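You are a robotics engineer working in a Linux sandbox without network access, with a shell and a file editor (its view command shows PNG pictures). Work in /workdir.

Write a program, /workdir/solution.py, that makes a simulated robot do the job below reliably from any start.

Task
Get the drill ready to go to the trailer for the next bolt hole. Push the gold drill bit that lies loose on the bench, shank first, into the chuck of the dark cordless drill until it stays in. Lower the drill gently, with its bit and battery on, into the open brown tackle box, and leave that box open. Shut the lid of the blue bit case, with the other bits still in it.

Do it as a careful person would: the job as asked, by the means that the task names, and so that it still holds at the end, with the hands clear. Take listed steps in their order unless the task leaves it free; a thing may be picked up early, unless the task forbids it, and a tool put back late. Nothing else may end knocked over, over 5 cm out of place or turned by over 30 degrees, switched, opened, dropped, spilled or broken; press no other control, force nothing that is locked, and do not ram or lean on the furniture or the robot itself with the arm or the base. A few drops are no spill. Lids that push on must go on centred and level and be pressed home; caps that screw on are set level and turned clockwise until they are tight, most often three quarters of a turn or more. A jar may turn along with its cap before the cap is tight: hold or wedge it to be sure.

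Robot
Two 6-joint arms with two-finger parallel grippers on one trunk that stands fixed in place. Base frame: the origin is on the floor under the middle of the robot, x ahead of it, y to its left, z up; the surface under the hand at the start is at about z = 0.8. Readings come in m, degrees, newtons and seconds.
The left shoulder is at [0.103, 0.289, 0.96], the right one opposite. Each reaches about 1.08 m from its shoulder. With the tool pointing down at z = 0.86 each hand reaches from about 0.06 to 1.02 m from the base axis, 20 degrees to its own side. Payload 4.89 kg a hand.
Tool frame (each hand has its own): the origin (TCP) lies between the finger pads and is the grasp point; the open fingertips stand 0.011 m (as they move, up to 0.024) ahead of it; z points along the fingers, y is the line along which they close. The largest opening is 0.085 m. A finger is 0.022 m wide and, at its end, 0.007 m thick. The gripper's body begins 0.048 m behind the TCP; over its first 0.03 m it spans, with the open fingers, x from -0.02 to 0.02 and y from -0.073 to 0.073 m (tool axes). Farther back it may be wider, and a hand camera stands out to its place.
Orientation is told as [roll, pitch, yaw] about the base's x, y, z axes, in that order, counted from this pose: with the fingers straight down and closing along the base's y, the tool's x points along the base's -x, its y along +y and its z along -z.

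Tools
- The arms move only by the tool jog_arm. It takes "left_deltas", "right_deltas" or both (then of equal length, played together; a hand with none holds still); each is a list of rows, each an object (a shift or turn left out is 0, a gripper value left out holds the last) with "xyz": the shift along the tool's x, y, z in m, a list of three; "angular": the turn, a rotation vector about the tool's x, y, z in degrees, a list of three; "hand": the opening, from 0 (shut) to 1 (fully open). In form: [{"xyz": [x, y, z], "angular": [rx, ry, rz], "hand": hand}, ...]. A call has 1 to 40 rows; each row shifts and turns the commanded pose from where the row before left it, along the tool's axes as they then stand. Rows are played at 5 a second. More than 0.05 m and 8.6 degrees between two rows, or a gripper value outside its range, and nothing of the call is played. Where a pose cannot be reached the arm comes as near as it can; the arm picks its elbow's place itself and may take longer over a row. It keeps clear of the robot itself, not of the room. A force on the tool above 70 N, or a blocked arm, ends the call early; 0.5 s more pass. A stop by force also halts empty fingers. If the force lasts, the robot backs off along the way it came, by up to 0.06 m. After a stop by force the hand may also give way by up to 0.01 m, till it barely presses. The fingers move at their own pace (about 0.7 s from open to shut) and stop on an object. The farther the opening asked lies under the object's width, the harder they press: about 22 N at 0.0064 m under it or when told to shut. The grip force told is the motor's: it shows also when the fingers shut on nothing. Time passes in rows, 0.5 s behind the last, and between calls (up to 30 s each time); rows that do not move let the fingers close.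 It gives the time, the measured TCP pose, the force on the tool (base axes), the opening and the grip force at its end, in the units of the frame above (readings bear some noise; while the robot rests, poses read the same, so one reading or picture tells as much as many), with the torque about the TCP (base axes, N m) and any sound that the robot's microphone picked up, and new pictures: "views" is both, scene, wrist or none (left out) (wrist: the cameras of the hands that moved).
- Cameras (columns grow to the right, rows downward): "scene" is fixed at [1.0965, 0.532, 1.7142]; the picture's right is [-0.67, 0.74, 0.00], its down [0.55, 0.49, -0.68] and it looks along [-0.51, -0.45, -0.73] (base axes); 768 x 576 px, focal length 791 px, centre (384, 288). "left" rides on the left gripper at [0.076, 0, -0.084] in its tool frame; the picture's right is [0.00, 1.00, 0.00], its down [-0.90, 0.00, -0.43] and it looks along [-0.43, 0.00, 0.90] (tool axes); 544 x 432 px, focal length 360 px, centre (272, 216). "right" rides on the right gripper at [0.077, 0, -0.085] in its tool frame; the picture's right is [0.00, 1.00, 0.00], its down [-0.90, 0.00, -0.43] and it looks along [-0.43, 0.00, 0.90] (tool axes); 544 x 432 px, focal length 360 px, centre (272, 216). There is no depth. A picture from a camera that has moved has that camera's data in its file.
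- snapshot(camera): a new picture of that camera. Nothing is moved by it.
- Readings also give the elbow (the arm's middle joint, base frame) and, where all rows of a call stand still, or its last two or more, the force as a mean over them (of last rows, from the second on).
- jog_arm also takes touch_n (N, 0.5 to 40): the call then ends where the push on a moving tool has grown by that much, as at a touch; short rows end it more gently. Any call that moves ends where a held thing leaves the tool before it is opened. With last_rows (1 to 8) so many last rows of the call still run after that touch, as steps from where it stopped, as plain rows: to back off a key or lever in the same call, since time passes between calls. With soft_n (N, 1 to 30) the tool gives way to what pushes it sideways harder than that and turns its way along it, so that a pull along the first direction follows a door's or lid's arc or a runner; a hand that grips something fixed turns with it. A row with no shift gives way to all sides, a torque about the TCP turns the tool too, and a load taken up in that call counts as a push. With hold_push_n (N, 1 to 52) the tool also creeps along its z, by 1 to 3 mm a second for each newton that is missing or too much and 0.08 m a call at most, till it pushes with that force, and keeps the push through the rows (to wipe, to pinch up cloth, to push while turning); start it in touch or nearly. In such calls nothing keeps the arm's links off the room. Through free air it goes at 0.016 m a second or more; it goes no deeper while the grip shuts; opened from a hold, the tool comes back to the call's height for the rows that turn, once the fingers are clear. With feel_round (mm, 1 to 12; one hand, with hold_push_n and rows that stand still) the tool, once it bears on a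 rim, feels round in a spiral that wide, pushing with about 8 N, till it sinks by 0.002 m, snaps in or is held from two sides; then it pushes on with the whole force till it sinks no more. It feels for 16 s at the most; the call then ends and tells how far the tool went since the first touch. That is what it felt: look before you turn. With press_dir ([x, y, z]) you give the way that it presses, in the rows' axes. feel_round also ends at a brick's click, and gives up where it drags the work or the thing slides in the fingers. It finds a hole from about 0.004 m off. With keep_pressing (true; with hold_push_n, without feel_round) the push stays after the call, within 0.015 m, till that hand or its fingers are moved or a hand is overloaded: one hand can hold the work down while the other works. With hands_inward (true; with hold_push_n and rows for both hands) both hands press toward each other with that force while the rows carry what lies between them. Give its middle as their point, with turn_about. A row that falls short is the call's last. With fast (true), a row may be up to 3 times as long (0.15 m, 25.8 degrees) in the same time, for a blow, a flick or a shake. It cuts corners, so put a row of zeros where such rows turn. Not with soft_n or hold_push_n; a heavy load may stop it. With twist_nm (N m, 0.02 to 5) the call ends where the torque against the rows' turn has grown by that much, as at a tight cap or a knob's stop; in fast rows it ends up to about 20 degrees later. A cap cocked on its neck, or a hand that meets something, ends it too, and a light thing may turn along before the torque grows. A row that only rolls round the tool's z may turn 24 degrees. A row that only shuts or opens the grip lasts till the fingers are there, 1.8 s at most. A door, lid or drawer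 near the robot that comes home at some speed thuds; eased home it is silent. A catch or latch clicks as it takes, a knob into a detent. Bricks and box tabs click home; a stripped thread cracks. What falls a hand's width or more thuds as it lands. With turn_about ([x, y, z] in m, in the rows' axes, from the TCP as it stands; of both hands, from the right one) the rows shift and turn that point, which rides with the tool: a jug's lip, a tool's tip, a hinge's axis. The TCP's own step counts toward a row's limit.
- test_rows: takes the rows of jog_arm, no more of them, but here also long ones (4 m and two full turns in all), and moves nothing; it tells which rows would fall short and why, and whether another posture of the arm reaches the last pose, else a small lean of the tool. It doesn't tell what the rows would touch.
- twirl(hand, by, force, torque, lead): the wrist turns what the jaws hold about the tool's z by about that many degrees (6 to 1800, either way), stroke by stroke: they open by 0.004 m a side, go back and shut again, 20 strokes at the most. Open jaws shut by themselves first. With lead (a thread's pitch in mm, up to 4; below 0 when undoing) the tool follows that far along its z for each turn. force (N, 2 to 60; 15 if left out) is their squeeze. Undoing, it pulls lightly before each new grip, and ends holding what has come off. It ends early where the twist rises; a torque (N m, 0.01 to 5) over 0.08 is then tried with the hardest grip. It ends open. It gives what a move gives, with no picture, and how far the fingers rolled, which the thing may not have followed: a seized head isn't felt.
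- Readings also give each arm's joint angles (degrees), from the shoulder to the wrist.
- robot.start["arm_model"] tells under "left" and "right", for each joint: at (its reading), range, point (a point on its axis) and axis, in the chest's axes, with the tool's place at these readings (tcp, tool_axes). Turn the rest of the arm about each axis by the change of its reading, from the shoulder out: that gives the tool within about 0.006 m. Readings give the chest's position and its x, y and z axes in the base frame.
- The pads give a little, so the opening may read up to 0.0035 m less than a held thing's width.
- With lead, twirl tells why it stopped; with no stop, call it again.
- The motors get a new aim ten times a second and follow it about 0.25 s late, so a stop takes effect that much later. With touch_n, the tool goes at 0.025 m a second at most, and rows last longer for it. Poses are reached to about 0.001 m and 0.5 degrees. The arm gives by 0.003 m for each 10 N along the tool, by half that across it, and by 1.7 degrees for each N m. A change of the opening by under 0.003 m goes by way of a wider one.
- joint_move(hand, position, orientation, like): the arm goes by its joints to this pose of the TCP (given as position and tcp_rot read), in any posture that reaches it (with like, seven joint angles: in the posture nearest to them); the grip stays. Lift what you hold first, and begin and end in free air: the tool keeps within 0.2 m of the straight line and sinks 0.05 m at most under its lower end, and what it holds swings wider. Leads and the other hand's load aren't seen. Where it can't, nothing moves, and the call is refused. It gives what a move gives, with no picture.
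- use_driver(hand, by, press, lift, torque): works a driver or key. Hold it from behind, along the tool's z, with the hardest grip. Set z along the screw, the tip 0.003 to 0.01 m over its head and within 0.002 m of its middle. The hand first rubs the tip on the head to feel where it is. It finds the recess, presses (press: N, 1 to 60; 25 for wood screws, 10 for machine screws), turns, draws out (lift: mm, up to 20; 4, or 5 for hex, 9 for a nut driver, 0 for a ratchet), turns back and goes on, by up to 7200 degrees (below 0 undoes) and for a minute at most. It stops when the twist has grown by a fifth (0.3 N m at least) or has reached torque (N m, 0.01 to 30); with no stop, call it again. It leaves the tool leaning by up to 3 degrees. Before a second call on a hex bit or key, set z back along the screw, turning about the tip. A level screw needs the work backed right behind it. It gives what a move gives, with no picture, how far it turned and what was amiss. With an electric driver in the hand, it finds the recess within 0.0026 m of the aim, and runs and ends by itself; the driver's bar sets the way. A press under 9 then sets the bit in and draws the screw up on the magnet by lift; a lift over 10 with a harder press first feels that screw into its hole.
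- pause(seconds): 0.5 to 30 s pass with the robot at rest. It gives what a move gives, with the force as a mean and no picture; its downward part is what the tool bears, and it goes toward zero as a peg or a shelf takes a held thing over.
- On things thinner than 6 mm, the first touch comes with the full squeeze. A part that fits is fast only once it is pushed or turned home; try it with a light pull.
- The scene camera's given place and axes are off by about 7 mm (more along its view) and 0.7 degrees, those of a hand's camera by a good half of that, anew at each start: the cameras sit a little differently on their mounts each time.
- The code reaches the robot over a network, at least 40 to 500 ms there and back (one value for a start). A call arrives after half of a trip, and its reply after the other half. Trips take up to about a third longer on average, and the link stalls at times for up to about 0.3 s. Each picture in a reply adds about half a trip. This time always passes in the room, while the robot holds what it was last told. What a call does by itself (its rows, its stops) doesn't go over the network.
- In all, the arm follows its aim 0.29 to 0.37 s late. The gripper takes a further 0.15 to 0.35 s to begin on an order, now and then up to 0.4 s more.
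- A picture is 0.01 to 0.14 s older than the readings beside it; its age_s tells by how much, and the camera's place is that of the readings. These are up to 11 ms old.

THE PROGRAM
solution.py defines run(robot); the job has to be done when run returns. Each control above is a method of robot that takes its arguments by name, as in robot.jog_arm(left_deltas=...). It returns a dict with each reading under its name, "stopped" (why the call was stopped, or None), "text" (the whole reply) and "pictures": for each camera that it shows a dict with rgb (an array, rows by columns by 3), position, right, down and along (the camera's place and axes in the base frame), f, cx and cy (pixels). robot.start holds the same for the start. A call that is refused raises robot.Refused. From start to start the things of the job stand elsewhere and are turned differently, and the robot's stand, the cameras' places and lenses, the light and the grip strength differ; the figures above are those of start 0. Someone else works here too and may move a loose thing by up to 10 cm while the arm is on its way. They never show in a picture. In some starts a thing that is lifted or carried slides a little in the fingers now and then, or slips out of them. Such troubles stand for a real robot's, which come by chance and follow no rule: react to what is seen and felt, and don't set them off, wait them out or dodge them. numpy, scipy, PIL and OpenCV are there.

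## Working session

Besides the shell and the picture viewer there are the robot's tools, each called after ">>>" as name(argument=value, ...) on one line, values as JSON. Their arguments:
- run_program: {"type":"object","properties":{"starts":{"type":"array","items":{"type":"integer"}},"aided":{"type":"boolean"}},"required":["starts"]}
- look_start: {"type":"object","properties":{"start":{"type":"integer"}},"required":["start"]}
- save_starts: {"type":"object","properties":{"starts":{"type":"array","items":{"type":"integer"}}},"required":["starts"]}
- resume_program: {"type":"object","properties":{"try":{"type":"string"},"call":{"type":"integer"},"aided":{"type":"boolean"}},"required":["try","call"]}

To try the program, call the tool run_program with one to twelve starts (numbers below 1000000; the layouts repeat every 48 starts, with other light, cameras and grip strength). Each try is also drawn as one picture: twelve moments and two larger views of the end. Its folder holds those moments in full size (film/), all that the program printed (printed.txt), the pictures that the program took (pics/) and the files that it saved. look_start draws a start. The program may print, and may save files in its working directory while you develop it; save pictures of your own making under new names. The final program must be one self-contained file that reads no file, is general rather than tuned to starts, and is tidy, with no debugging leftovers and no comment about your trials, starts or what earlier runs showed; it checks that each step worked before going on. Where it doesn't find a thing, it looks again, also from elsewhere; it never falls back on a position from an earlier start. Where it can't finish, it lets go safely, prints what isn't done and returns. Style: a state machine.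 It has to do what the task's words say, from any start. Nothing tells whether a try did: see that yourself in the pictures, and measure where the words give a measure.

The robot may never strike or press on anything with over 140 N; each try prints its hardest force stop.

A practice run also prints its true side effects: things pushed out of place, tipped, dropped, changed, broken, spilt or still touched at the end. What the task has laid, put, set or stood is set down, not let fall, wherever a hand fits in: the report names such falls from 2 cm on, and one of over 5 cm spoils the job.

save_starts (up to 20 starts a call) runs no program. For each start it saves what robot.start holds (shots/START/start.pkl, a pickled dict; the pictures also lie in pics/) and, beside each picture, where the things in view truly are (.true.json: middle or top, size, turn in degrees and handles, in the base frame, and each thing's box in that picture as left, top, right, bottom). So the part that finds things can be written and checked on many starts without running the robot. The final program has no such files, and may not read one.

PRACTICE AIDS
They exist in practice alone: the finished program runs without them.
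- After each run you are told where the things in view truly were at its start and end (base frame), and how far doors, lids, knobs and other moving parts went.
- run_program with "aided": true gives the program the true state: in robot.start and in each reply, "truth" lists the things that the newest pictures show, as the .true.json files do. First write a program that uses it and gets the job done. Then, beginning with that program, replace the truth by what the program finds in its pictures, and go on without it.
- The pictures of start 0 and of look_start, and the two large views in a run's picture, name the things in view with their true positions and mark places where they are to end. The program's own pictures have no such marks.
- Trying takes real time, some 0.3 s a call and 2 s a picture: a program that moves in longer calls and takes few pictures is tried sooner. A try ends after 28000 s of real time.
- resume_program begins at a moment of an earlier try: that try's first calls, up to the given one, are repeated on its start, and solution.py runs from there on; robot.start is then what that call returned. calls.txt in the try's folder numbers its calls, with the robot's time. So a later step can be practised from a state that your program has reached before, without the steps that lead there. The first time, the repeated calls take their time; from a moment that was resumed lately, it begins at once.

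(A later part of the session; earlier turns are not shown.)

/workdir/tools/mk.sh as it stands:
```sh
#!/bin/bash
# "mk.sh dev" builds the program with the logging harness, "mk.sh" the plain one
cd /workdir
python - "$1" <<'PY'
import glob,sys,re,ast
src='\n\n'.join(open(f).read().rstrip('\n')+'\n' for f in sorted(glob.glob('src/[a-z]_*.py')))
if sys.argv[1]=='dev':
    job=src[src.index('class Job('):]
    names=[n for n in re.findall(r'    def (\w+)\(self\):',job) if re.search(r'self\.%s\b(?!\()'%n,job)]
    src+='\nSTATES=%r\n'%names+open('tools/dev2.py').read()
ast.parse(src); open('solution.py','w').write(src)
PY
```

```bash
cd /workdir && cat tools/dev2.py && tools/mk.sh dev && wc -l solution.py
```

```text
# ---------------- development harness (not part of the final file) ----------------
import pickle, time, traceback, builtins
_TEXT=[]
def print(*a,**k): _TEXT.append(' '.join(str(x) for x in a))
np.set_printoptions(precision=2,suppress=True,linewidth=200)
def show(F): return '%s %s'%(np.round(F[:3,3]*1000,1),np.round(Rotation.from_matrix(F[:3,:3]).as_rotvec(degrees=True),1))
def drill_truth(T):
    c=T['drill chuck']; a=unit(c['axis']); m=np.array(c['pivot']); b=np.array(T['drill battery']['centre'])
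    y=m-b; y=unit(y-a*(y@a)); return pose(m,np.column_stack([np.cross(y,a),y,a]))
class Tap:
    def __init__(s,robot): s.r=robot; s.n=0; s.T={}; s.last=None; s.Refused=robot.Refused; s.start=robot.start; s.job=None
    def __getattr__(s,k):
        f=getattr(s.r,k)
        def g(**kw):
            r=f(**kw); s.n+=1; s.last=r
            if r.get('stopped'): print('   [%d] stop:'%s.n,r['stopped'][:110])
            for l in r['text'].split('\n'):
                if l.startswith('heard'): print('   [%d]'%s.n,l)
            for t in r.get('truth') or []:
                o=s.T.get(t['name']); key='centre' if 'centre' in t else 'top'
                if o and not s.job.stowed and t['name'] in('large drill bit','black cordless drill','blue bit case','tackle box','brown tackle box') and key in o and (s.job.load is None or t['name'] not in ('large drill bit','black cordless drill')):
                    d=np.subtract(t[key],o[key])
                    if np.abs(d).max()>0.0025: print('   [%d] TRUE MOVE'%s.n,t['name'],d*1000,o.get('yaw'),t.get('yaw'))
                s.T[t['name']]=t
            return r
        return g
LOG=[]
def _errors(job):
    T=job.robot.T; S=job.scene; out=[]
    if S is None: return ''
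    B=T.get('tackle box')
    if B: out.append('box %s %.1f'%((np.array(S.box.place[:2])-B['top'][:2])*1000,(S.box.place[2]-B['yaw']+180)%360-180))
    L=T.get('blue bit case lid')
    if L: out.append('case %s lid %.1f/%.1f'%((np.array(S.case.place[:2])-L['pivot'][:2])*1000,S.case.place[3],L['now']))
    if 'drill chuck' in T and 'drill battery' in T: out.append('drill%d %s'%(S.drill.rest,show(inverse(drill_truth(T))@(job.load_frame() if job.holds('drill') else S.drill.frame))))
    b=T.get('large drill bit')
    if b and (S.bit is not None or job.holds('bit')): out.append('bit %s'%((apply(job.load_frame() if job.holds('bit') else S.bit.frame,0.058*EZ)-b['centre'])*1000))
    out.append('sup '+' '.join('%.2f'%t.support for t in (S.wood,S.box,S.case,S.drill,S.bit) if t is not None))
    return ' | '.join(out)
def _wrap(name):
    f=getattr(Job,name)
    def g(s,*a,**k):
        print('[%d] t=%.0f %s'%(s.robot.n,s.reading['time_s'],name),flush=True); t=time.process_time()
        LOG.append(dict(kind='state',name=name,n=s.robot.n,state=pickle.dumps(_state(s))))
        try: r=f(s,*a,**k)
        except Setback: raise
        except Exception: print('Traceback',traceback.format_exc()[-900:]); raise
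        if s.load is not None and s.robot.T: s.robot.snapshot(camera='scene')
        print('     ',_errors(s),'cpu %.0f'%(time.process_time()-t)); return r
    setattr(Job,name,g)
def _plain(o):
    if isinstance(o,(Thing,Scene,Load,Hold,Grip)): return (type(o).__name__,{k:_plain(v) for k,v in o.__dict__.items()})
    return o
def _state(s):
    d={k:_plain(v) for k,v in s.__dict__.items() if k not in('robot','reading','cameras','calibration')}
    d['cams']={h:(c.mount,c.cast) for h,c in s.cameras.items()}; d['tools']={h:s.tool(h) for h in HANDS}; d['openings']={h:s.opening(h) for h in HANDS}; return d
for _n in STATES: _wrap(_n)
_look=Job.look
def _logged(s,hand):
    v=_look(s,hand); r=s.robot.last; p=r['pictures'][hand]
    LOG.append(dict(kind='view',n=s.robot.n,camera=hand,pic={k:x for k,x in p.items() if k!='rgb'},png=cv2.imencode('.png',v.rgb)[1],tools={h:s.tool(h) for h in HANDS},truth=r.get('truth'),opening={h:s.opening(h) for h in HANDS},state=pickle.dumps(_state(s))))
    return v
Job.look=_logged
_hole=hole_in
_J=[]
def hole_in(view,chuck):
    r=_hole(view,chuck); F=drill_truth(_J[0].robot.T) if 'drill chuck' in _J[0].robot.T and 'drill battery' in _J[0].robot.T else chuck
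    print('      # hole',apply(inverse(F),r[0])*1000,'c %.2f cos %.2f'%(r[1],unit(r[0]-view.frame[:3,3])@chuck[:3,2])); return r
_sees=Job.sees_bit_in_chuck
def _sees_logged(s,views):
    n=s.robot.n; r=_sees(s,views); print('      # sign',r,s.robot.n-n,np.array([bit_sign(s.scene.drill.frame,v,s.hulls_but('drill')) for v in views])); return r
Job.sees_bit_in_chuck=_sees_logged
_push=Job.push_in
def _push_logged(s,hand,axis,n,steps):
    k=s.robot.n; r=_push(s,hand,axis,n,steps); F=s.scene.drill.frame
    print('      # push',n,'steps',s.robot.n-k,'end',apply(inverse(F),(s.load_frame() if s.load else s.tool(hand))[:3,3])*1000,'f',s.reading[hand+'_mean force']@F[:3,:3],'grip',hand,s.reading[hand+'_grip_force']); return r
Job.push_in=_push_logged
_jog=Job.jog
def _jogged(s,hand,rows,**k):
    r=_jog(s,hand,rows,**k)
    if 'feel_round' in k: print('   FEEL',r)
    return r
Job.jog=_jogged
def run(robot):
    tap=Tap(robot); job=tap.job=Job(tap); _J[:]=[job]
    for t in robot.start.get('truth') or []: tap.T[t['name']]=t
    try: job.run()
    except Exception: print(traceback.format_exc()[-1500:])
    print('calls',tap.n,'setbacks',job.setbacks,'t %.0f'%job.reading['time_s'])
    pickle.dump(LOG,open('log.pkl','wb')); open('log.txt','w').write('\n'.join(_TEXT)+'\n')
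    builtins.print(' / '.join(l.strip()[:90] for l in _TEXT if l.startswith(('Setback','The job','Not done','calls','Traceback')))[-450:])
2203 solution.py
```

>>> run_program(starts=[96273,144013,144025,144004,144035,144028,144030,144014,144017,144031], aided=true)

```text
start 96273: the program ran to its end; ended at 1010 s after 418 calls; force stops 0; side effects: none; picture: runs/047_start96273/film.png
truly, at the start (base frame, m): drill chuck middle [0.627, -0.05, 0.828], turned to -2.0 degrees (shut 0.0, open 360.0); black cordless drill middle [0.65, 0.042, 0.832], turned -154.0 degrees; blue bit case lid middle [0.739, 0.282, 0.888], turned to 112.0 degrees (shut 0.0, open 112.0); tackle box lid middle [0.619, -0.228, 1.136], turned to 98.0 degrees (shut 0.0, open 98.0); large drill bit middle [0.505, -0.081, 0.805], turned -135.0 degrees; drill speed switch middle [0.563, -0.001, 0.826], slid to 0.0 (shut 0.0, open 0.01); drill clutch ring middle [0.611, -0.017, 0.828], turned to 0.0 degrees (shut 0.0, open 120.0); drill direction switch middle [0.627, 0.026, 0.835], slid to 0.005 (shut -0.005, open 0.005)
truly, at the end (base frame, m): drill chuck middle [0.816, -0.172, 0.952], turned to -1.7 degrees (shut 0.0, open 360.0); black cordless drill middle [0.795, -0.2, 0.864], turned -37.0 degrees; tackle box top [0.761, -0.234, 0.804], turned 178.0 degrees; blue bit case lid middle [0.817, 0.204, 0.826], turned to -0.0 degrees (shut 0.0, open 112.0)
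truly, parts that move: drill chuck turns from 0 (shut) to 360 (open) degrees: -2 at the start, -2 to -1.3 on the way, -1.7 at the end; blue bit case lid turns from 0 (shut) to 112 (open) degrees: 112 at the start, -0 to 112 on the way, -0 at the end; tackle box lid turns from 0 (shut) to 98 (open) degrees: 98 at the start, 98 to 98 on the way, 98 at the end; drill speed switch slides from 0 (shut) to 10 (open) mm: 0 at the start, 0 to 0 on the way, 0 at the end; drill clutch ring turns from 0 (shut) to 120 (open) degrees: 0 at the start, 0 to 0 on the way, 0 at the end; drill direction switch slides from -5 (shut) to 5 (open) mm: 5 at the start, 5 to 5 on the way, 5 at the end; blue bit case latch slides from 0 (shut) to 22 (open) mm: 0 at the start, 0 to 0 on the way, -0 at the end; drill trigger slides from 0 (shut) to 8 (open) mm: -0 at the start, -0 to -0 on the way, -0 at the end
The job is done. / calls 418 setbacks 0 t 1010

start 144013: the program ran to its end; ended at 733 s after 343 calls; force stops 0; side effects: none; picture: runs/047_start144013/film.png
truly, at the start (base frame, m): drill chuck middle [0.805, 0.1, 0.948], turned to -0.0 degrees (shut 0.0, open 360.0); black cordless drill middle [0.781, 0.076, 0.86], turned -46.0 degrees; blue bit case lid middle [0.7, 0.321, 0.888], turned to 111.9 degrees (shut 0.0, open 112.0); tackle box lid middle [0.752, -0.109, 1.136], turned to 98.0 degrees (shut 0.0, open 98.0); drill battery middle [0.689, -0.011, 0.864], turned -46.0 degrees; large drill bit middle [0.47, -0.045, 0.805], turned -135.0 degrees; brown tackle box middle [0.874, -0.173, 0.895], turned 152.0 degrees; drill clutch ring middle [0.814, 0.108, 0.913], turned to 0.0 degrees (shut 0.0, open 120.0); drill direction switch middle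 [0.802, 0.09, 0.873], slid to 0.005 (shut -0.005, open 0.005)
truly, at the end (base frame, m): drill chuck middle [0.91, -0.118, 0.952], turned to 0.2 degrees (shut 0.0, open 360.0); black cordless drill middle [0.906, -0.152, 0.864], turned -8.0 degrees; blue bit case lid middle [0.776, 0.241, 0.826], turned to -0.0 degrees (shut 0.0, open 112.0)
truly, parts that move: drill chuck turns from 0 (shut) to 360 (open) degrees: -0 at the start, -0 to 0.3 on the way, 0.2 at the end; blue bit case lid turns from 0 (shut) to 112 (open) degrees: 111.9 at the start, -0 to 111.9 on the way, -0 at the end; tackle box lid turns from 0 (shut) to 98 (open) degrees: 98 at the start, 98 to 98 on the way, 98 at the end; drill clutch ring turns from 0 (shut) to 120 (open) degrees: 0 at the start, 0 to 0 on the way, 0 at the end; drill direction switch slides from -5 (shut) to 5 (open) mm: 5 at the start, 5 to 5 on the way, 5 at the end; drill speed switch slides from 0 (shut) to 10 (open) mm: 0 at the start, 0 to 0 on the way, 0 at the end; drill trigger slides from 0 (shut) to 8 (open) mm: -0 at the start, -0 to -0 on the way, -0 at the end; blue bit case latch slides from 0 (shut) to 22 (open) mm: 0 at the start, 0 to 0 on the way, -0 at the end
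The job is done. / calls 343 setbacks 0 t 733

start 144025: the program ran to its end; ended at 923 s after 420 calls; force stops 0; side effects: none; picture: runs/047_start144025/film.png
truly, at the start (base frame, m): drill chuck middle [0.704, -0.072, 0.828], turned to -6.3 degrees (shut 0.0, open 360.0); black cordless drill middle [0.704, 0.023, 0.832], turned -140.0 degrees; blue bit case lid middle [0.702, 0.317, 0.888], turned to 111.9 degrees (shut 0.0, open 112.0); tackle box lid middle [0.833, -0.379, 1.136], turned to 98.0 degrees (shut 0.0, open 98.0); drill speed switch middle [0.63, -0.039, 0.826], slid to 0.0 (shut 0.0, open 0.01); large drill bit middle [0.47, -0.045, 0.805], turned -135.0 degrees; drill clutch ring middle [0.68, -0.043, 0.828], turned to 0.0 degrees (shut 0.0, open 120.0); drill direction switch middle [0.686, 0.002, 0.835], slid to 0.005 (shut -0.005, open 0.005); thickest drill bit middle [0.736, 0.203, 0.809], turned -135.0 degrees; brown tackle box middle [0.832, -0.241, 0.895], turned -89.0 degrees; drill trigger middle [0.713, -0.002, 0.831], slid to -0.0 (shut 0.0, open 0.008); thick drill bit middle [0.76, 0.22, 0.808], turned -135.0 degrees
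truly, at the end (base frame, m): drill chuck middle [0.892, -0.263, 0.952], turned to -4.3 degrees (shut 0.0, open 360.0); black cordless drill middle [0.86, -0.25, 0.864], turned -111.0 degrees; blue bit case lid middle [0.78, 0.239, 0.826], turned to -0.0 degrees (shut 0.0, open 112.0)
truly, parts that move: drill chuck turns from 0 (shut) to 360 (open) degrees: -6.3 at the start, -6.3 to -4.2 on the way, -4.3 at the end; blue bit case lid turns from 0 (shut) to 112 (open) degrees: 111.9 at the start, -0 to 111.9 on the way, -0 at the end; tackle box lid turns from 0 (shut) to 98 (open) degrees: 98 at the start, 98 to 98 on the way, 98 at the end; drill speed switch slides from 0 (shut) to 10 (open) mm: 0 at the start, 0 to 0 on the way, 0 at the end; drill clutch ring turns from 0 (shut) to 120 (open) degrees: 0 at the start, 0 to 0 on the way, 0 at the end; drill direction switch slides from -5 (shut) to 5 (open) mm: 5 at the start, 5 to 5 on the way, 5 at the end; drill trigger slides from 0 (shut) to 8 (open) mm: -0 at the start, -0 to -0 on the way, -0 at the end; blue bit case latch slides from 0 (shut) to 22 (open) mm: 0 at the start, 0 to 0 on the way, 0 at the end
The job is done. / calls 420 setbacks 0 t 922

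start 144004: the program ran to its end; ended at 772 s after 372 calls; force stops 0; side effects: none; picture: runs/047_start144004/film.png
truly, at the start (base frame, m): drill chuck middle [0.628, 0.216, 0.948], turned to -0.0 degrees (shut 0.0, open 360.0); black cordless drill middle [0.647, 0.188, 0.86], turned 35.0 degrees; tackle box top [0.909, -0.095, 0.804], turned -123.0 degrees; blue bit case lid middle [0.773, 0.316, 0.888], turned to 112.0 degrees (shut 0.0, open 112.0); drill speed switch middle [0.595, 0.263, 0.891], slid to 0.0 (shut 0.0, open 0.01); drill clutch ring middle [0.621, 0.226, 0.913], turned to 0.0 degrees (shut 0.0, open 120.0); drill direction switch middle [0.637, 0.211, 0.873], slid to 0.005 (shut -0.005, open 0.005); drill trigger middle [0.647, 0.188, 0.886], slid to -0.0 (shut 0.0, open 0.008); large drill bit middle [0.54, -0.045, 0.805], turned -135.0 degrees; drill battery middle [0.719, 0.083, 0.864], turned 35.0 degrees
truly, at the end (base frame, m): drill chuck middle [0.932, -0.161, 0.952], turned to -0.0 degrees (shut 0.0, open 360.0); black cordless drill middle [0.922, -0.128, 0.864], turned -164.0 degrees; tackle box top [0.909, -0.095, 0.804], turned -123.0 degrees; blue bit case lid middle [0.851, 0.238, 0.826], turned to -0.0 degrees (shut 0.0, open 112.0)
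truly, parts that move: drill chuck turns from 0 (shut) to 360 (open) degrees: -0 at the start, -0.3 to -0 on the way, -0 at the end; blue bit case lid turns from 0 (shut) to 112 (open) degrees: 112 at the start, -0 to 112 on the way, -0 at the end; drill speed switch slides from 0 (shut) to 10 (open) mm: 0 at the start, 0 to 0 on the way, 0 at the end; drill clutch ring turns from 0 (shut) to 120 (open) degrees: 0 at the start, 0 to 0 on the way, 0 at the end; drill direction switch slides from -5 (shut) to 5 (open) mm: 5 at the start, 5 to 5 on the way, 5 at the end; drill trigger slides from 0 (shut) to 8 (open) mm: -0 at the start, -0 to -0 on the way, -0 at the end; tackle box lid turns from 0 (shut) to 98 (open) degrees: 98 at the start, 98 to 98 on the way, 98 at the end; blue bit case latch slides from 0 (shut) to 22 (open) mm: 0 at the start, 0 to 0 on the way, -0 at the end
The job is done. / calls 372 setbacks 0 t 772

start 144035: the program ran to its end; ended at 707 s after 342 calls; force stops 0; side effects: none; picture: runs/047_start144035/film.png
truly, at the start (base frame, m): drill chuck middle [0.411, 0.026, 0.948], turned to -0.0 degrees (shut 0.0, open 360.0); black cordless drill middle [0.433, 0.052, 0.86], turned 138.0 degrees; tackle box top [0.886, -0.132, 0.804], turned -106.0 degrees; blue bit case lid middle [0.702, 0.316, 0.888], turned to 112.0 degrees (shut 0.0, open 112.0); tackle box lid middle [0.846, -0.268, 1.136], turned to 98.0 degrees (shut 0.0, open 98.0); drill clutch ring middle [0.403, 0.017, 0.913], turned to 0.0 degrees (shut 0.0, open 120.0); drill battery middle [0.518, 0.146, 0.864], turned 138.0 degrees; drill trigger middle [0.433, 0.051, 0.886], slid to -0.0 (shut 0.0, open 0.008); drill direction switch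 middle [0.413, 0.037, 0.873], slid to 0.005 (shut -0.005, open 0.005); large drill bit middle [0.47, -0.045, 0.805], turned -135.0 degrees; thickest drill bit middle [0.736, 0.203, 0.809], turned -135.0 degrees
truly, at the end (base frame, m): drill chuck middle [0.957, -0.104, 0.952], turned to 1.4 degrees (shut 0.0, open 360.0); black cordless drill middle [0.926, -0.119, 0.864], turned -64.0 degrees; tackle box top [0.886, -0.132, 0.804], turned -106.0 degrees; blue bit case lid middle [0.78, 0.238, 0.826], turned to -0.0 degrees (shut 0.0, open 112.0)
truly, parts that move: drill chuck turns from 0 (shut) to 360 (open) degrees: -0 at the start, -0.1 to 1.4 on the way, 1.4 at the end; blue bit case lid turns from 0 (shut) to 112 (open) degrees: 112 at the start, -0 to 112 on the way, -0 at the end; tackle box lid turns from 0 (shut) to 98 (open) degrees: 98 at the start, 98 to 98 on the way, 98 at the end; drill clutch ring turns from 0 (shut) to 120 (open) degrees: 0 at the start, 0 to 0 on the way, 0 at the end; drill trigger slides from 0 (shut) to 8 (open) mm: -0 at the start, -0 to -0 on the way, -0 at the end; drill direction switch slides from -5 (shut) to 5 (open) mm: 5 at the start, 5 to 5 on the way, 5 at the end; drill speed switch slides from 0 (shut) to 10 (open) mm: 0 at the start, 0 to 0.1 on the way, 0.1 at the end; blue bit case latch slides from 0 (shut) to 22 (open) mm: 0 at the start, 0 to 0 on the way, 0 at the end
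The job is done. / calls 342 setbacks 0 t 706

start 144028: the program ran to its end; ended at 851 s after 399 calls; force stops 0; side effects: none; picture: runs/047_start144028/film.png
truly, at the start (base frame, m): drill chuck middle [0.558, 0.042, 0.828], turned to 1.4 degrees (shut 0.0, open 360.0); black cordless drill middle [0.613, 0.12, 0.832], turned -175.0 degrees; blue bit case lid middle [0.703, 0.387, 0.888], turned to 111.9 degrees (shut 0.0, open 112.0); tackle box lid middle [0.709, -0.042, 1.136], turned to 98.0 degrees (shut 0.0, open 98.0); brown tackle box middle [0.778, -0.161, 0.895], turned 120.0 degrees; drill speed switch middle [0.516, 0.111, 0.826], slid to 0.0 (shut 0.0, open 0.01); drill direction switch middle [0.585, 0.113, 0.835], slid to 0.005 (shut -0.005, open 0.005); large drill bit middle [0.47, 0.025, 0.805], turned -135.0 degrees
truly, at the end (base frame, m): drill chuck middle [0.807, -0.092, 0.952], turned to 0.0 degrees (shut 0.0, open 360.0); black cordless drill middle [0.794, -0.124, 0.864], turned -23.0 degrees; tackle box top [0.78, -0.165, 0.804], turned 120.0 degrees; blue bit case lid middle [0.781, 0.31, 0.826], turned to -0.0 degrees (shut 0.0, open 112.0)
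truly, parts that move: drill chuck turns from 0 (shut) to 360 (open) degrees: 1.4 at the start, -0.2 to 1.4 on the way, 0 at the end; blue bit case lid turns from 0 (shut) to 112 (open) degrees: 111.9 at the start, -0 to 111.9 on the way, -0 at the end; tackle box lid turns from 0 (shut) to 98 (open) degrees: 98 at the start, 98 to 98 on the way, 98 at the end; drill speed switch slides from 0 (shut) to 10 (open) mm: 0 at the start, 0 to 0 on the way, 0 at the end; drill direction switch slides from -5 (shut) to 5 (open) mm: 5 at the start, 5 to 5 on the way, 5 at the end; blue bit case latch slides from 0 (shut) to 22 (open) mm: 0 at the start, 0 to 0 on the way, 0 at the end; drill trigger slides from 0 (shut) to 8 (open) mm: -0 at the start, -0 to -0 on the way, -0 at the end; drill clutch ring turns from 0 (shut) to 120 (open) degrees: 0 at the start, 0 to 0 on the way, 0 at the end
The job is done. / calls 399 setbacks 0 t 851

start 144030: the program ran to its end; ended at 894 s after 421 calls; force stops 0; side effects: none; picture: runs/047_start144030/film.png
truly, at the start (base frame, m): drill chuck middle [0.517, 0.112, 0.828], turned to 1.4 degrees (shut 0.0, open 360.0); black cordless drill middle [0.602, 0.155, 0.832], turned 157.0 degrees; tackle box top [0.952, -0.154, 0.804], turned 25.0 degrees; blue bit case lid middle [0.773, 0.316, 0.888], turned to 112.0 degrees (shut 0.0, open 112.0); large drill bit middle [0.54, -0.045, 0.805], turned -135.0 degrees; drill clutch ring middle [0.532, 0.146, 0.828], turned to 0.0 degrees (shut 0.0, open 120.0); drill trigger middle [0.584, 0.136, 0.831], slid to -0.0 (shut 0.0, open 0.008); drill speed switch middle [0.513, 0.193, 0.826], slid to 0.0 (shut 0.0, open 0.01); drill direction switch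 middle [0.575, 0.162, 0.835], slid to 0.0049 (shut -0.005, open 0.005); drill battery middle [0.693, 0.067, 0.838], turned 157.0 degrees
truly, at the end (base frame, m): drill chuck middle [1.021, -0.185, 0.952], turned to -0.0 degrees (shut 0.0, open 360.0); black cordless drill middle [0.991, -0.169, 0.864], turned -119.0 degrees; tackle box top [0.952, -0.154, 0.804], turned 25.0 degrees; blue bit case lid middle [0.851, 0.238, 0.826], turned to -0.0 degrees (shut 0.0, open 112.0)
truly, parts that move: drill chuck turns from 0 (shut) to 360 (open) degrees: 1.4 at the start, -0.3 to 1.4 on the way, -0 at the end; blue bit case lid turns from 0 (shut) to 112 (open) degrees: 112 at the start, -0 to 112 on the way, -0 at the end; drill clutch ring turns from 0 (shut) to 120 (open) degrees: 0 at the start, 0 to 0 on the way, 0 at the end; drill trigger slides from 0 (shut) to 8 (open) mm: -0 at the start, -0 to -0 on the way, -0 at the end; drill speed switch slides from 0 (shut) to 10 (open) mm: 0 at the start, 0 to 0 on the way, 0 at the end; drill direction switch slides from -5 (shut) to 5 (open) mm: 4.9 at the start, 4.9 to 5 on the way, 5 at the end; blue bit case latch slides from 0 (shut) to 22 (open) mm: 0 at the start, 0 to 0 on the way, 0 at the end; tackle box lid turns from 0 (shut) to 98 (open) degrees: 98 at the start, 98 to 98 on the way, 98 at the end
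The job is done. / calls 421 setbacks 0 t 894

start 144014: the program ran to its end; ended at 748 s after 330 calls; force stops 0; side effects: none; picture: runs/047_start144014/film.png
truly, at the start (base frame, m): drill chuck middle [0.597, -0.045, 0.948], turned to -0.0 degrees (shut 0.0, open 360.0); black cordless drill middle [0.629, -0.058, 0.86], turned 67.0 degrees; tackle box top [0.917, -0.218, 0.804], turned -40.0 degrees; blue bit case lid middle [0.737, 0.281, 0.888], turned to 112.0 degrees (shut 0.0, open 112.0); drill clutch ring middle [0.586, -0.04, 0.913], turned to 0.0 degrees (shut 0.0, open 120.0); drill speed switch middle [0.544, -0.022, 0.891], slid to 0.0 (shut 0.0, open 0.01); drill trigger middle [0.628, -0.058, 0.886], slid to -0.0 (shut 0.0, open 0.008); drill direction switch middle [0.608, -0.044, 0.873], slid to 0.005 (shut -0.005, open 0.005); large drill bit middle [0.505, -0.081, 0.805], turned -135.0 degrees; drill battery middle [0.745, -0.108, 0.864], turned 67.0 degrees
truly, at the end (base frame, m): drill chuck middle [0.991, -0.205, 0.952], turned to 1.1 degrees (shut 0.0, open 360.0); black cordless drill middle [0.958, -0.211, 0.864], turned -80.0 degrees; tackle box top [0.917, -0.218, 0.804], turned -40.0 degrees; blue bit case lid middle [0.815, 0.203, 0.826], turned to -0.0 degrees (shut 0.0, open 112.0)
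truly, parts that move: drill chuck turns from 0 (shut) to 360 (open) degrees: -0 at the start, -0 to 1.1 on the way, 1.1 at the end; blue bit case lid turns from 0 (shut) to 112 (open) degrees: 112 at the start, -0 to 112 on the way, -0 at the end; drill clutch ring turns from 0 (shut) to 120 (open) degrees: 0 at the start, 0 to 0 on the way, 0 at the end; drill speed switch slides from 0 (shut) to 10 (open) mm: 0 at the start, 0 to 0 on the way, 0 at the end; drill trigger slides from 0 (shut) to 8 (open) mm: -0 at the start, -0 to -0 on the way, -0 at the end; drill direction switch slides from -5 (shut) to 5 (open) mm: 5 at the start, 5 to 5 on the way, 5 at the end; tackle box lid turns from 0 (shut) to 98 (open) degrees: 95.4 at the start, 95.4 to 95.5 on the way, 95.5 at the end; blue bit case latch slides from 0 (shut) to 22 (open) mm: 0 at the start, 0 to 0 on the way, 0 at the end
The job is done. / calls 330 setbacks 0 t 748

start 144017: the program ran to its end; ended at 824 s after 367 calls; force stops 0; side effects: none; picture: runs/047_start144017/film.png
truly, at the start (base frame, m): drill chuck middle [0.778, -0.022, 0.948], turned to -0.0 degrees (shut 0.0, open 360.0); black cordless drill middle [0.802, 0.003, 0.86], turned 135.0 degrees; blue bit case lid middle [0.737, 0.281, 0.888], turned to 112.0 degrees (shut 0.0, open 112.0); large drill bit middle [0.505, -0.081, 0.805], turned -135.0 degrees; drill speed switch middle [0.738, -0.063, 0.891], slid to 0.0 (shut 0.0, open 0.01)
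truly, at the end (base frame, m): drill chuck middle [0.971, -0.308, 0.952], turned to -0.4 degrees (shut 0.0, open 360.0); black cordless drill middle [0.946, -0.285, 0.864], turned -131.0 degrees; blue bit case lid middle [0.815, 0.203, 0.826], turned to -0.0 degrees (shut 0.0, open 112.0)
truly, parts that move: drill chuck turns from 0 (shut) to 360 (open) degrees: -0 at the start, -0.5 to -0 on the way, -0.4 at the end; blue bit case lid turns from 0 (shut) to 112 (open) degrees: 112 at the start, -0 to 112 on the way, -0 at the end; drill speed switch slides from 0 (shut) to 10 (open) mm: 0 at the start, 0 to 0 on the way, 0 at the end; blue bit case latch slides from 0 (shut) to 22 (open) mm: 2.9 at the start, 2.9 to 2.9 on the way, 2.9 at the end; drill trigger slides from 0 (shut) to 8 (open) mm: -0 at the start, -0 to -0 on the way, -0 at the end; drill clutch ring turns from 0 (shut) to 120 (open) degrees: 0 at the start, 0 to 0 on the way, 0 at the end; drill direction switch slides from -5 (shut) to 5 (open) mm: 5 at the start, 5 to 5 on the way, 5 at the end; tackle box lid turns from 0 (shut) to 98 (open) degrees: 98 at the start, 98 to 98 on the way, 98 at the end
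The job is done. / calls 367 setbacks 0 t 824

start 144031: the program ran to its end; ended at 1129 s after 465 calls; force stops 0; side effects: none; picture: runs/047_start144031/film.png
truly, at the start (base frame, m): drill chuck middle [0.525, 0.031, 0.948], turned to -0.0 degrees (shut 0.0, open 360.0); black cordless drill middle [0.541, 0.061, 0.86], turned 151.0 degrees; blue bit case lid middle [0.707, 0.253, 0.888], turned to 112.0 degrees (shut 0.0, open 112.0); drill battery middle [0.602, 0.172, 0.864], turned 151.0 degrees; drill speed switch middle [0.497, -0.019, 0.891], slid to 0.0 (shut 0.0, open 0.01); drill clutch ring middle [0.519, 0.02, 0.913], turned to 0.0 degrees (shut 0.0, open 120.0); drill trigger middle [0.541, 0.06, 0.886], slid to -0.0 (shut 0.0, open 0.008); drill direction switch middle [0.525, 0.042, 0.873], slid to 0.005 (shut -0.005, open 0.005); large drill bit middle [0.47, -0.116, 0.805], turned -135.0 degrees; thickest drill bit middle [0.736, 0.137, 0.809], turned -138.0 degrees; thick drill bit middle [0.759, 0.152, 0.808], turned -138.0 degrees; blue bit case middle [0.777, 0.175, 0.811], turned -138.0 degrees; medium drill bit middle [0.785, 0.165, 0.807], turned -138.0 degrees
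truly, at the end (base frame, m): drill chuck middle [0.962, -0.175, 0.952], turned to 0.2 degrees (shut 0.0, open 360.0); black cordless drill middle [0.937, -0.198, 0.864], turned -48.0 degrees; blue bit case lid middle [0.781, 0.171, 0.826], turned to -0.0 degrees (shut 0.0, open 112.0)
truly, parts that move: drill chuck turns from 0 (shut) to 360 (open) degrees: -0 at the start, -0 to 0.2 on the way, 0.2 at the end; blue bit case lid turns from 0 (shut) to 112 (open) degrees: 112 at the start, -0 to 112 on the way, -0 at the end; drill speed switch slides from 0 (shut) to 10 (open) mm: 0 at the start, 0 to 0 on the way, 0 at the end; drill clutch ring turns from 0 (shut) to 120 (open) degrees: 0 at the start, 0 to 0 on the way, 0 at the end; drill trigger slides from 0 (shut) to 8 (open) mm: -0 at the start, -0 to -0 on the way, -0 at the end; drill direction switch slides from -5 (shut) to 5 (open) mm: 5 at the start, 5 to 5 on the way, 5 at the end; tackle box lid turns from 0 (shut) to 98 (open) degrees: 98 at the start, 98 to 98 on the way, 98 at the end; blue bit case latch slides from 0 (shut) to 22 (open) mm: -0 at the start, -0 to -0 on the way, 0 at the end
Setback: stopped in row 11 (right hand): the held thing left the tool; the commanded pose  / Setback: stopped in row 10 (right hand): the held thing left the tool; the commanded pose  / The job is done. / calls 465 setbacks 2 t 1129
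```

```bash
cd /workdir && cut -c1-230 runs/047_start144031/log.txt
```

```text
[0] t=0 get_ready
       cpu 0
[4] t=8 survey
      box [-1.78  0.86] 1.2 | case [-2.47  2.17] lid 112.0/112.0 | drill0 [ 1.1  1.6 -0.5] [ 0.4 -0.2 -0. ] | bit [ 0.56  1.43 -0.5 ] | sup 0.63 0.87 0.94 0.85 1.00 cpu 23
[32] t=66 decide
      box [-1.78  0.86] 1.2 | case [-2.47  2.17] lid 112.0/112.0 | drill0 [ 1.1  1.6 -0.5] [ 0.4 -0.2 -0. ] | bit [ 0.56  1.43 -0.5 ] | sup 0.63 0.87 0.94 0.85 1.00 cpu 12
[33] t=89 take_drill
      box [-1.78  0.86] 1.2 | case [-2.47  2.17] lid 112.0/112.0 | drill0 [-0.1  2.2 -0.5] [-0.3  0.1  0. ] | bit [ 0.56  1.43 -0.5 ] | sup 0.63 0.87 0.94 0.85 1.00 cpu 1
[49] t=139 carry_drill
      box [-1.78  0.86] 1.2 | case [-2.47  2.17] lid 112.0/112.0 | drill0 [-0.   2.6 -1.8] [-0.7 -0.  -0. ] | bit [ 0.56  1.43 -0.5 ] | sup 0.63 0.87 0.94 0.85 1.00 cpu 1
[56] t=154 set_drill_down
   [58] stop: stopped in row 14 (left hand): the force on the tool changed by as much as was asked; the commanded pose now l
      box [-1.78  0.86] 1.2 | case [-2.47  2.17] lid 112.0/112.0 | drill0 [-1.9  2.5 -0.8] [0.2 0.2 0.7] | bit [ 0.56  1.43 -0.5 ] | sup 0.63 0.87 0.94 0.00 1.00 cpu 0
[65] t=183 survey
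      box [-1.74  1.07] 1.1 | case [-2.81  2.22] lid 112.1/112.0 | drill0 [-2.3  1.4 -0.5] [0.2 0.2 0.7] | bit [ 0.28  1.66 -0.5 ] | sup 0.63 0.87 0.94 0.83 1.00 cpu 6
[92] t=239 decide
      box [-1.74  1.07] 1.1 | case [-2.81  2.22] lid 112.1/112.0 | drill0 [-2.3  1.4 -0.5] [0.2 0.2 0.7] | bit [ 0.28  1.66 -0.5 ] | sup 0.63 0.87 0.94 0.83 1.00 cpu 3
[94] t=246 pick_bit
      box [-1.74  1.07] 1.1 | case [-2.81  2.22] lid 112.1/112.0 | drill0 [-2.3  1.4 -0.5] [0.2 0.2 0.7] | bit [-1.09  2.73 -0.22] | sup 0.63 0.87 0.94 0.83 0.88 cpu 1
[116] t=292 present_bit
   [117] stop: stopped in row 11 (right hand): the held thing left the tool; the commanded pose is now the measured one
Setback: stopped in row 11 (right hand): the held thing left the tool; the commanded pose is now the measured one
[117] t=296 recover
      box [-1.74  1.07] 1.1 | case [-2.81  2.22] lid 112.1/112.0 | drill0 [-2.3  1.4 -0.5] [0.2 0.2 0.7] | bit [-15.43 -43.14  -0.5 ] | sup 0.63 0.87 0.94 0.83 0.88 cpu 0
[118] t=298 survey
      box [-1.78 -0.13] 0.8 | case [-2.92  2.16] lid 112.2/112.0 | drill0 [-2.3  1.5 -0.5] [0.2 0.2 0.6] | bit [ 0.84  1.25 -0.5 ] | sup 0.63 0.87 0.94 0.83 1.00 cpu 11
[146] t=364 decide
      box [-1.78 -0.13] 0.8 | case [-2.92  2.16] lid 112.2/112.0 | drill0 [-2.3  1.5 -0.5] [0.2 0.2 0.6] | bit [ 0.84  1.25 -0.5 ] | sup 0.63 0.87 0.94 0.83 1.00 cpu 3
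[148] t=371 pick_bit
   [169] stop: stopped in row 10 (right hand): the held thing left the tool; the commanded pose is now the measured one
Setback: stopped in row 10 (right hand): the held thing left the tool; the commanded pose is now the measured one
[169] t=416 recover
      box [-1.78 -0.13] 0.8 | case [-2.92  2.16] lid 112.2/112.0 | drill0 [-2.3  1.5 -0.5] [0.2 0.2 0.6] | bit [-2.03  1.6  -0.5 ] | sup 0.63 0.87 0.94 0.83 0.84 cpu 0
[171] t=420 survey
      box [-1.81 -0.43] 0.6 | case [-2.88  2.09] lid 112.2/112.0 | drill0 [-2.3  1.6 -0.5] [0.2 0.2 0.6] | bit [ 0.96  0.67 -0.5 ] | sup 0.63 0.87 0.94 0.83 1.00 cpu 9
[199] t=485 decide
      box [-1.81 -0.43] 0.6 | case [-2.88  2.09] lid 112.2/112.0 | drill0 [-2.3  1.6 -0.5] [0.2 0.2 0.6] | bit [ 0.96  0.67 -0.5 ] | sup 0.63 0.87 0.94 0.83 1.00 cpu 2
[199] t=485 pick_bit
      box [-1.81 -0.43] 0.6 | case [-2.88  2.09] lid 112.2/112.0 | drill0 [-2.3  1.6 -0.5] [0.2 0.2 0.6] | bit [-1.53  2.02 -0.19] | sup 0.63 0.87 0.94 0.83 0.83 cpu 6
[220] t=540 present_bit
      box [-1.81 -0.43] 0.6 | case [-2.88  2.09] lid 112.2/112.0 | drill0 [-2.3  1.6 -0.5] [0.2 0.2 0.6] | bit [-1.09  1.28  1.95] | sup 0.63 0.87 0.94 0.83 0.83 cpu 7
[228] t=560 insert_bit
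      # hole [-1.23 -1.41  0.45] c 0.81 cos -0.66
      # hole [-1.23 -1.41  0.45] c 0.81 cos -0.66
      # hole [-0.74 -0.4   0.45] c 0.93 cos -0.81
   [244] stop: stopped in row 12 (right hand): the force on the tool changed by as much as was asked; the commanded pose now 
      # push 4.5 steps 18 end [  0.99  -3.   -17.6 ] f [-0.08  1.16  6.22] grip right 24.9
      box [-1.81 -0.43] 0.6 | case [-2.88  2.09] lid 112.2/112.0 | drill0 [-2.3  1.6 -0.5] [0.2 0.2 0.4] | bit [-1.58  2.29  2.16] | sup 0.63 0.87 0.94 0.83 0.83 cpu 2
[263] t=636 press_bit
   [266] heard: snap
      # push 20 steps 3 end [ -0.17  -2.78 -18.93] f [ 0.24  1.19 15.09] grip right 24.7
      box [-1.81 -0.43] 0.6 | case [-2.88  2.09] lid 112.2/112.0 | drill0 [-1.8  0.7 -0.2] [0.2 0.2 0.4] | bit [-1.21  2.81  2.1 ] | sup 0.63 0.87 0.94 0.83 0.83 cpu 0
[267] t=642 try_bit
      box [-1.81 -0.43] 0.6 | case [-2.88  2.09] lid 112.2/112.0 | drill0 [-2.3  1.6 -0.5] [0.2 0.2 0.5] | sup 0.63 0.87 0.94 0.83 cpu 0
[275] t=661 survey
      # sign True 0 [0.16 0.14 0.   0.   0.17 0.  ]
      box [-1.62 -0.46] 0.6 | case [-2.73  2.2 ] lid 112.2/112.0 | drill0 [-2.1  1.8 -0.6] [0.2 0.2 0.5] | sup 0.63 0.87 0.94 0.83 cpu 4
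[305] t=726 decide
      box [-1.62 -0.46] 0.6 | case [-2.73  2.2 ] lid 112.2/112.0 | drill0 [-2.1  1.8 -0.6] [0.2 0.2 0.5] | sup 0.63 0.87 0.94 0.83 cpu 2
[306] t=729 take_drill
      box [-1.62 -0.46] 0.6 | case [-2.73  2.2 ] lid 112.2/112.0 | drill0 [-0.7  3.4 -0.8] [0.  0.1 0.2] | sup 0.63 0.87 0.94 0.87 cpu 2
[327] t=779 carry_drill
      box [-1.62 -0.46] 0.6 | case [-2.73  2.2 ] lid 112.2/112.0 | drill0 [4.1 7.7 0.4] [-0.9  1.8 -0.2] | sup 0.63 0.87 0.94 0.87 cpu 1
[333] t=793 set_drill_down
   [338] stop: stopped in row 13 (right hand): the force on the tool changed by as much as was asked; the commanded pose now 
      box [-1.62 -0.46] 0.6 | case [-2.73  2.2 ] lid 112.2/112.0 | drill0 [-2.1  5.8 -6.2] [-0.   0.   0.3] | sup 0.63 0.87 0.94 0.00 cpu 0
[347] t=841 survey
      # sign True 0 [0.06 0.   0.   0.   0.14 0.17 0.21 0.  ]
      box [-0.94 -1.21] 0.4 | case [-2.89  2.36] lid 112.2/112.0 | drill0 [-1.7  2.3 -5. ] [-0.   0.1  0.3] | sup 0.63 0.87 0.94 0.78 cpu 6
[395] t=953 decide
      box [-0.94 -1.21] 0.4 | case [-2.89  2.36] lid 112.2/112.0 | drill0 [-1.7  2.3 -5. ] [-0.   0.1  0.3] | sup 0.63 0.87 0.94 0.78 cpu 0
[396] t=957 shut_case
   [411] heard: thud
   [412] stop: stopped in row 10 (left hand): the force on the tool changed by as much as was asked; the commanded pose now l
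[415] t=1012 survey
      # sign True 0 [0.06 0.   0.   0.   0.18 0.17 0.21 0.  ]
      box [-0.72 -1.02] 0.4 | case [-0.35  2.45] lid 0.4/-0.0 | drill0 [-1.7  2.5 -5.1] [-0.   0.1  0.3] | sup 0.63 0.87 0.95 0.78 cpu 6
      box [-0.72 -1.02] 0.4 | case [-0.35  2.45] lid 0.4/-0.0 | drill0 [-1.7  2.5 -5.1] [-0.   0.1  0.3] | sup 0.63 0.87 0.95 0.78 cpu 7
[463] t=1124 decide
      box [-0.72 -1.02] 0.4 | case [-0.35  2.45] lid 0.4/-0.0 | drill0 [-1.7  2.5 -5.1] [-0.   0.1  0.3] | sup 0.63 0.87 0.95 0.78 cpu 0
The job is done.
calls 465 setbacks 2 t 1129
```

View /workdir/runs/047_start144031/film.png

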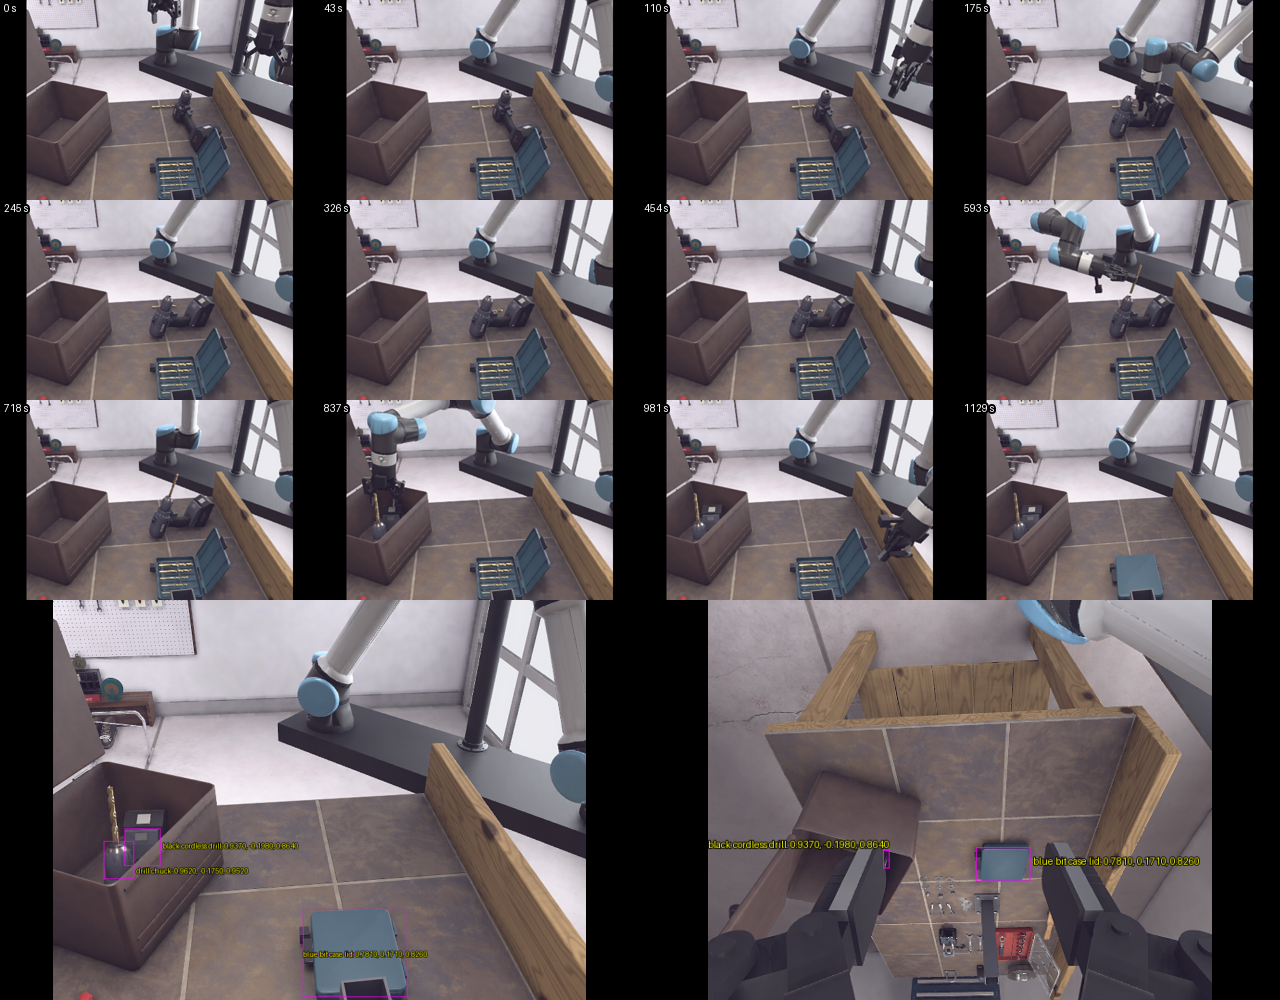

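```bash
cd /workdir && grep -l "TRUE MOVE" runs/0[34]*/log.txt | wc -l; ls runs/0[34]*/log.txt | wc -l; grep -H "TRUE MOVE" runs/03[2-9]*/log.txt runs/04*/log.txt | cut -c1-170 | awk -F'TRUE MOVE' '{print $1 $2}' | head -70; grep -h "Setback" runs/047*/log.txt | cut -c1-120; grep -c "stop:" runs/047*/log.txt
```

```text
7
70
runs/037_start31/log.txt:   [246]  black cordless drill [ 2. -3.  0.] -47.0 -47.0
runs/037_start31/log.txt:   [246]  large drill bit [  8. -13.   0.] -49.0 -51.0
runs/037_start34/log.txt:   [301]  large drill bit [ -16.  -23. -206.] -99.0 -98.0
runs/038_start40/log.txt:   [377]  brown tackle box [ 8. -5.  0.] 56.0 57.0
runs/038_start40/log.txt:   [378]  brown tackle box [22.  1.  0.] 57.0 51.0
runs/038_start40/log.txt:   [383]  tackle box [30. -3.  0.] 56.0 51.0
runs/038_start43/log.txt:   [355]  brown tackle box [-5.  0.  0.] 142.0 141.0
runs/038_start43/log.txt:   [373]  brown tackle box [-13.   4.   0.] 141.0 136.0
runs/038_start43/log.txt:   [374]  brown tackle box [-3.  0.  0.] 136.0 136.0
runs/038_start43/log.txt:   [391]  brown tackle box [-15.   6.   0.] 136.0 131.0
runs/038_start43/log.txt:   [392]  brown tackle box [-3.  1.  0.] 131.0 130.0
runs/038_start43/log.txt:   [481]  brown tackle box [-17.   7.   0.] 130.0 124.0
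runs/039_start48092/log.txt:   [636]  black cordless drill [-3. -2.  0.] -15.0 -14.0
runs/039_start48092/log.txt:   [636]  large drill bit [-3. -2.  0.] -72.0 -71.0
runs/039_start48290/log.txt:   [314]  large drill bit [  11.   -8. -209.] 150.0 151.0
runs/047_start96273/log.txt:   [305]  black cordless drill [ 1. -3.  0.] -39.0 -37.0
runs/047_start96273/log.txt:   [305]  large drill bit [-5.  1.  0.] -17.0 -15.0
Setback: stopped in row 11 (right hand): the held thing left the tool; the commanded pose is now the measured one
Setback: stopped in row 10 (right hand): the held thing left the tool; the commanded pose is now the measured one
runs/047_start144004/log.txt:5
runs/047_start144013/log.txt:4
runs/047_start144014/log.txt:4
runs/047_start144017/log.txt:5
runs/047_start144025/log.txt:5
runs/047_start144028/log.txt:5
runs/047_start144030/log.txt:5
runs/047_start144031/log.txt:6
runs/047_start144035/log.txt:8
runs/047_start96273/log.txt:6
```

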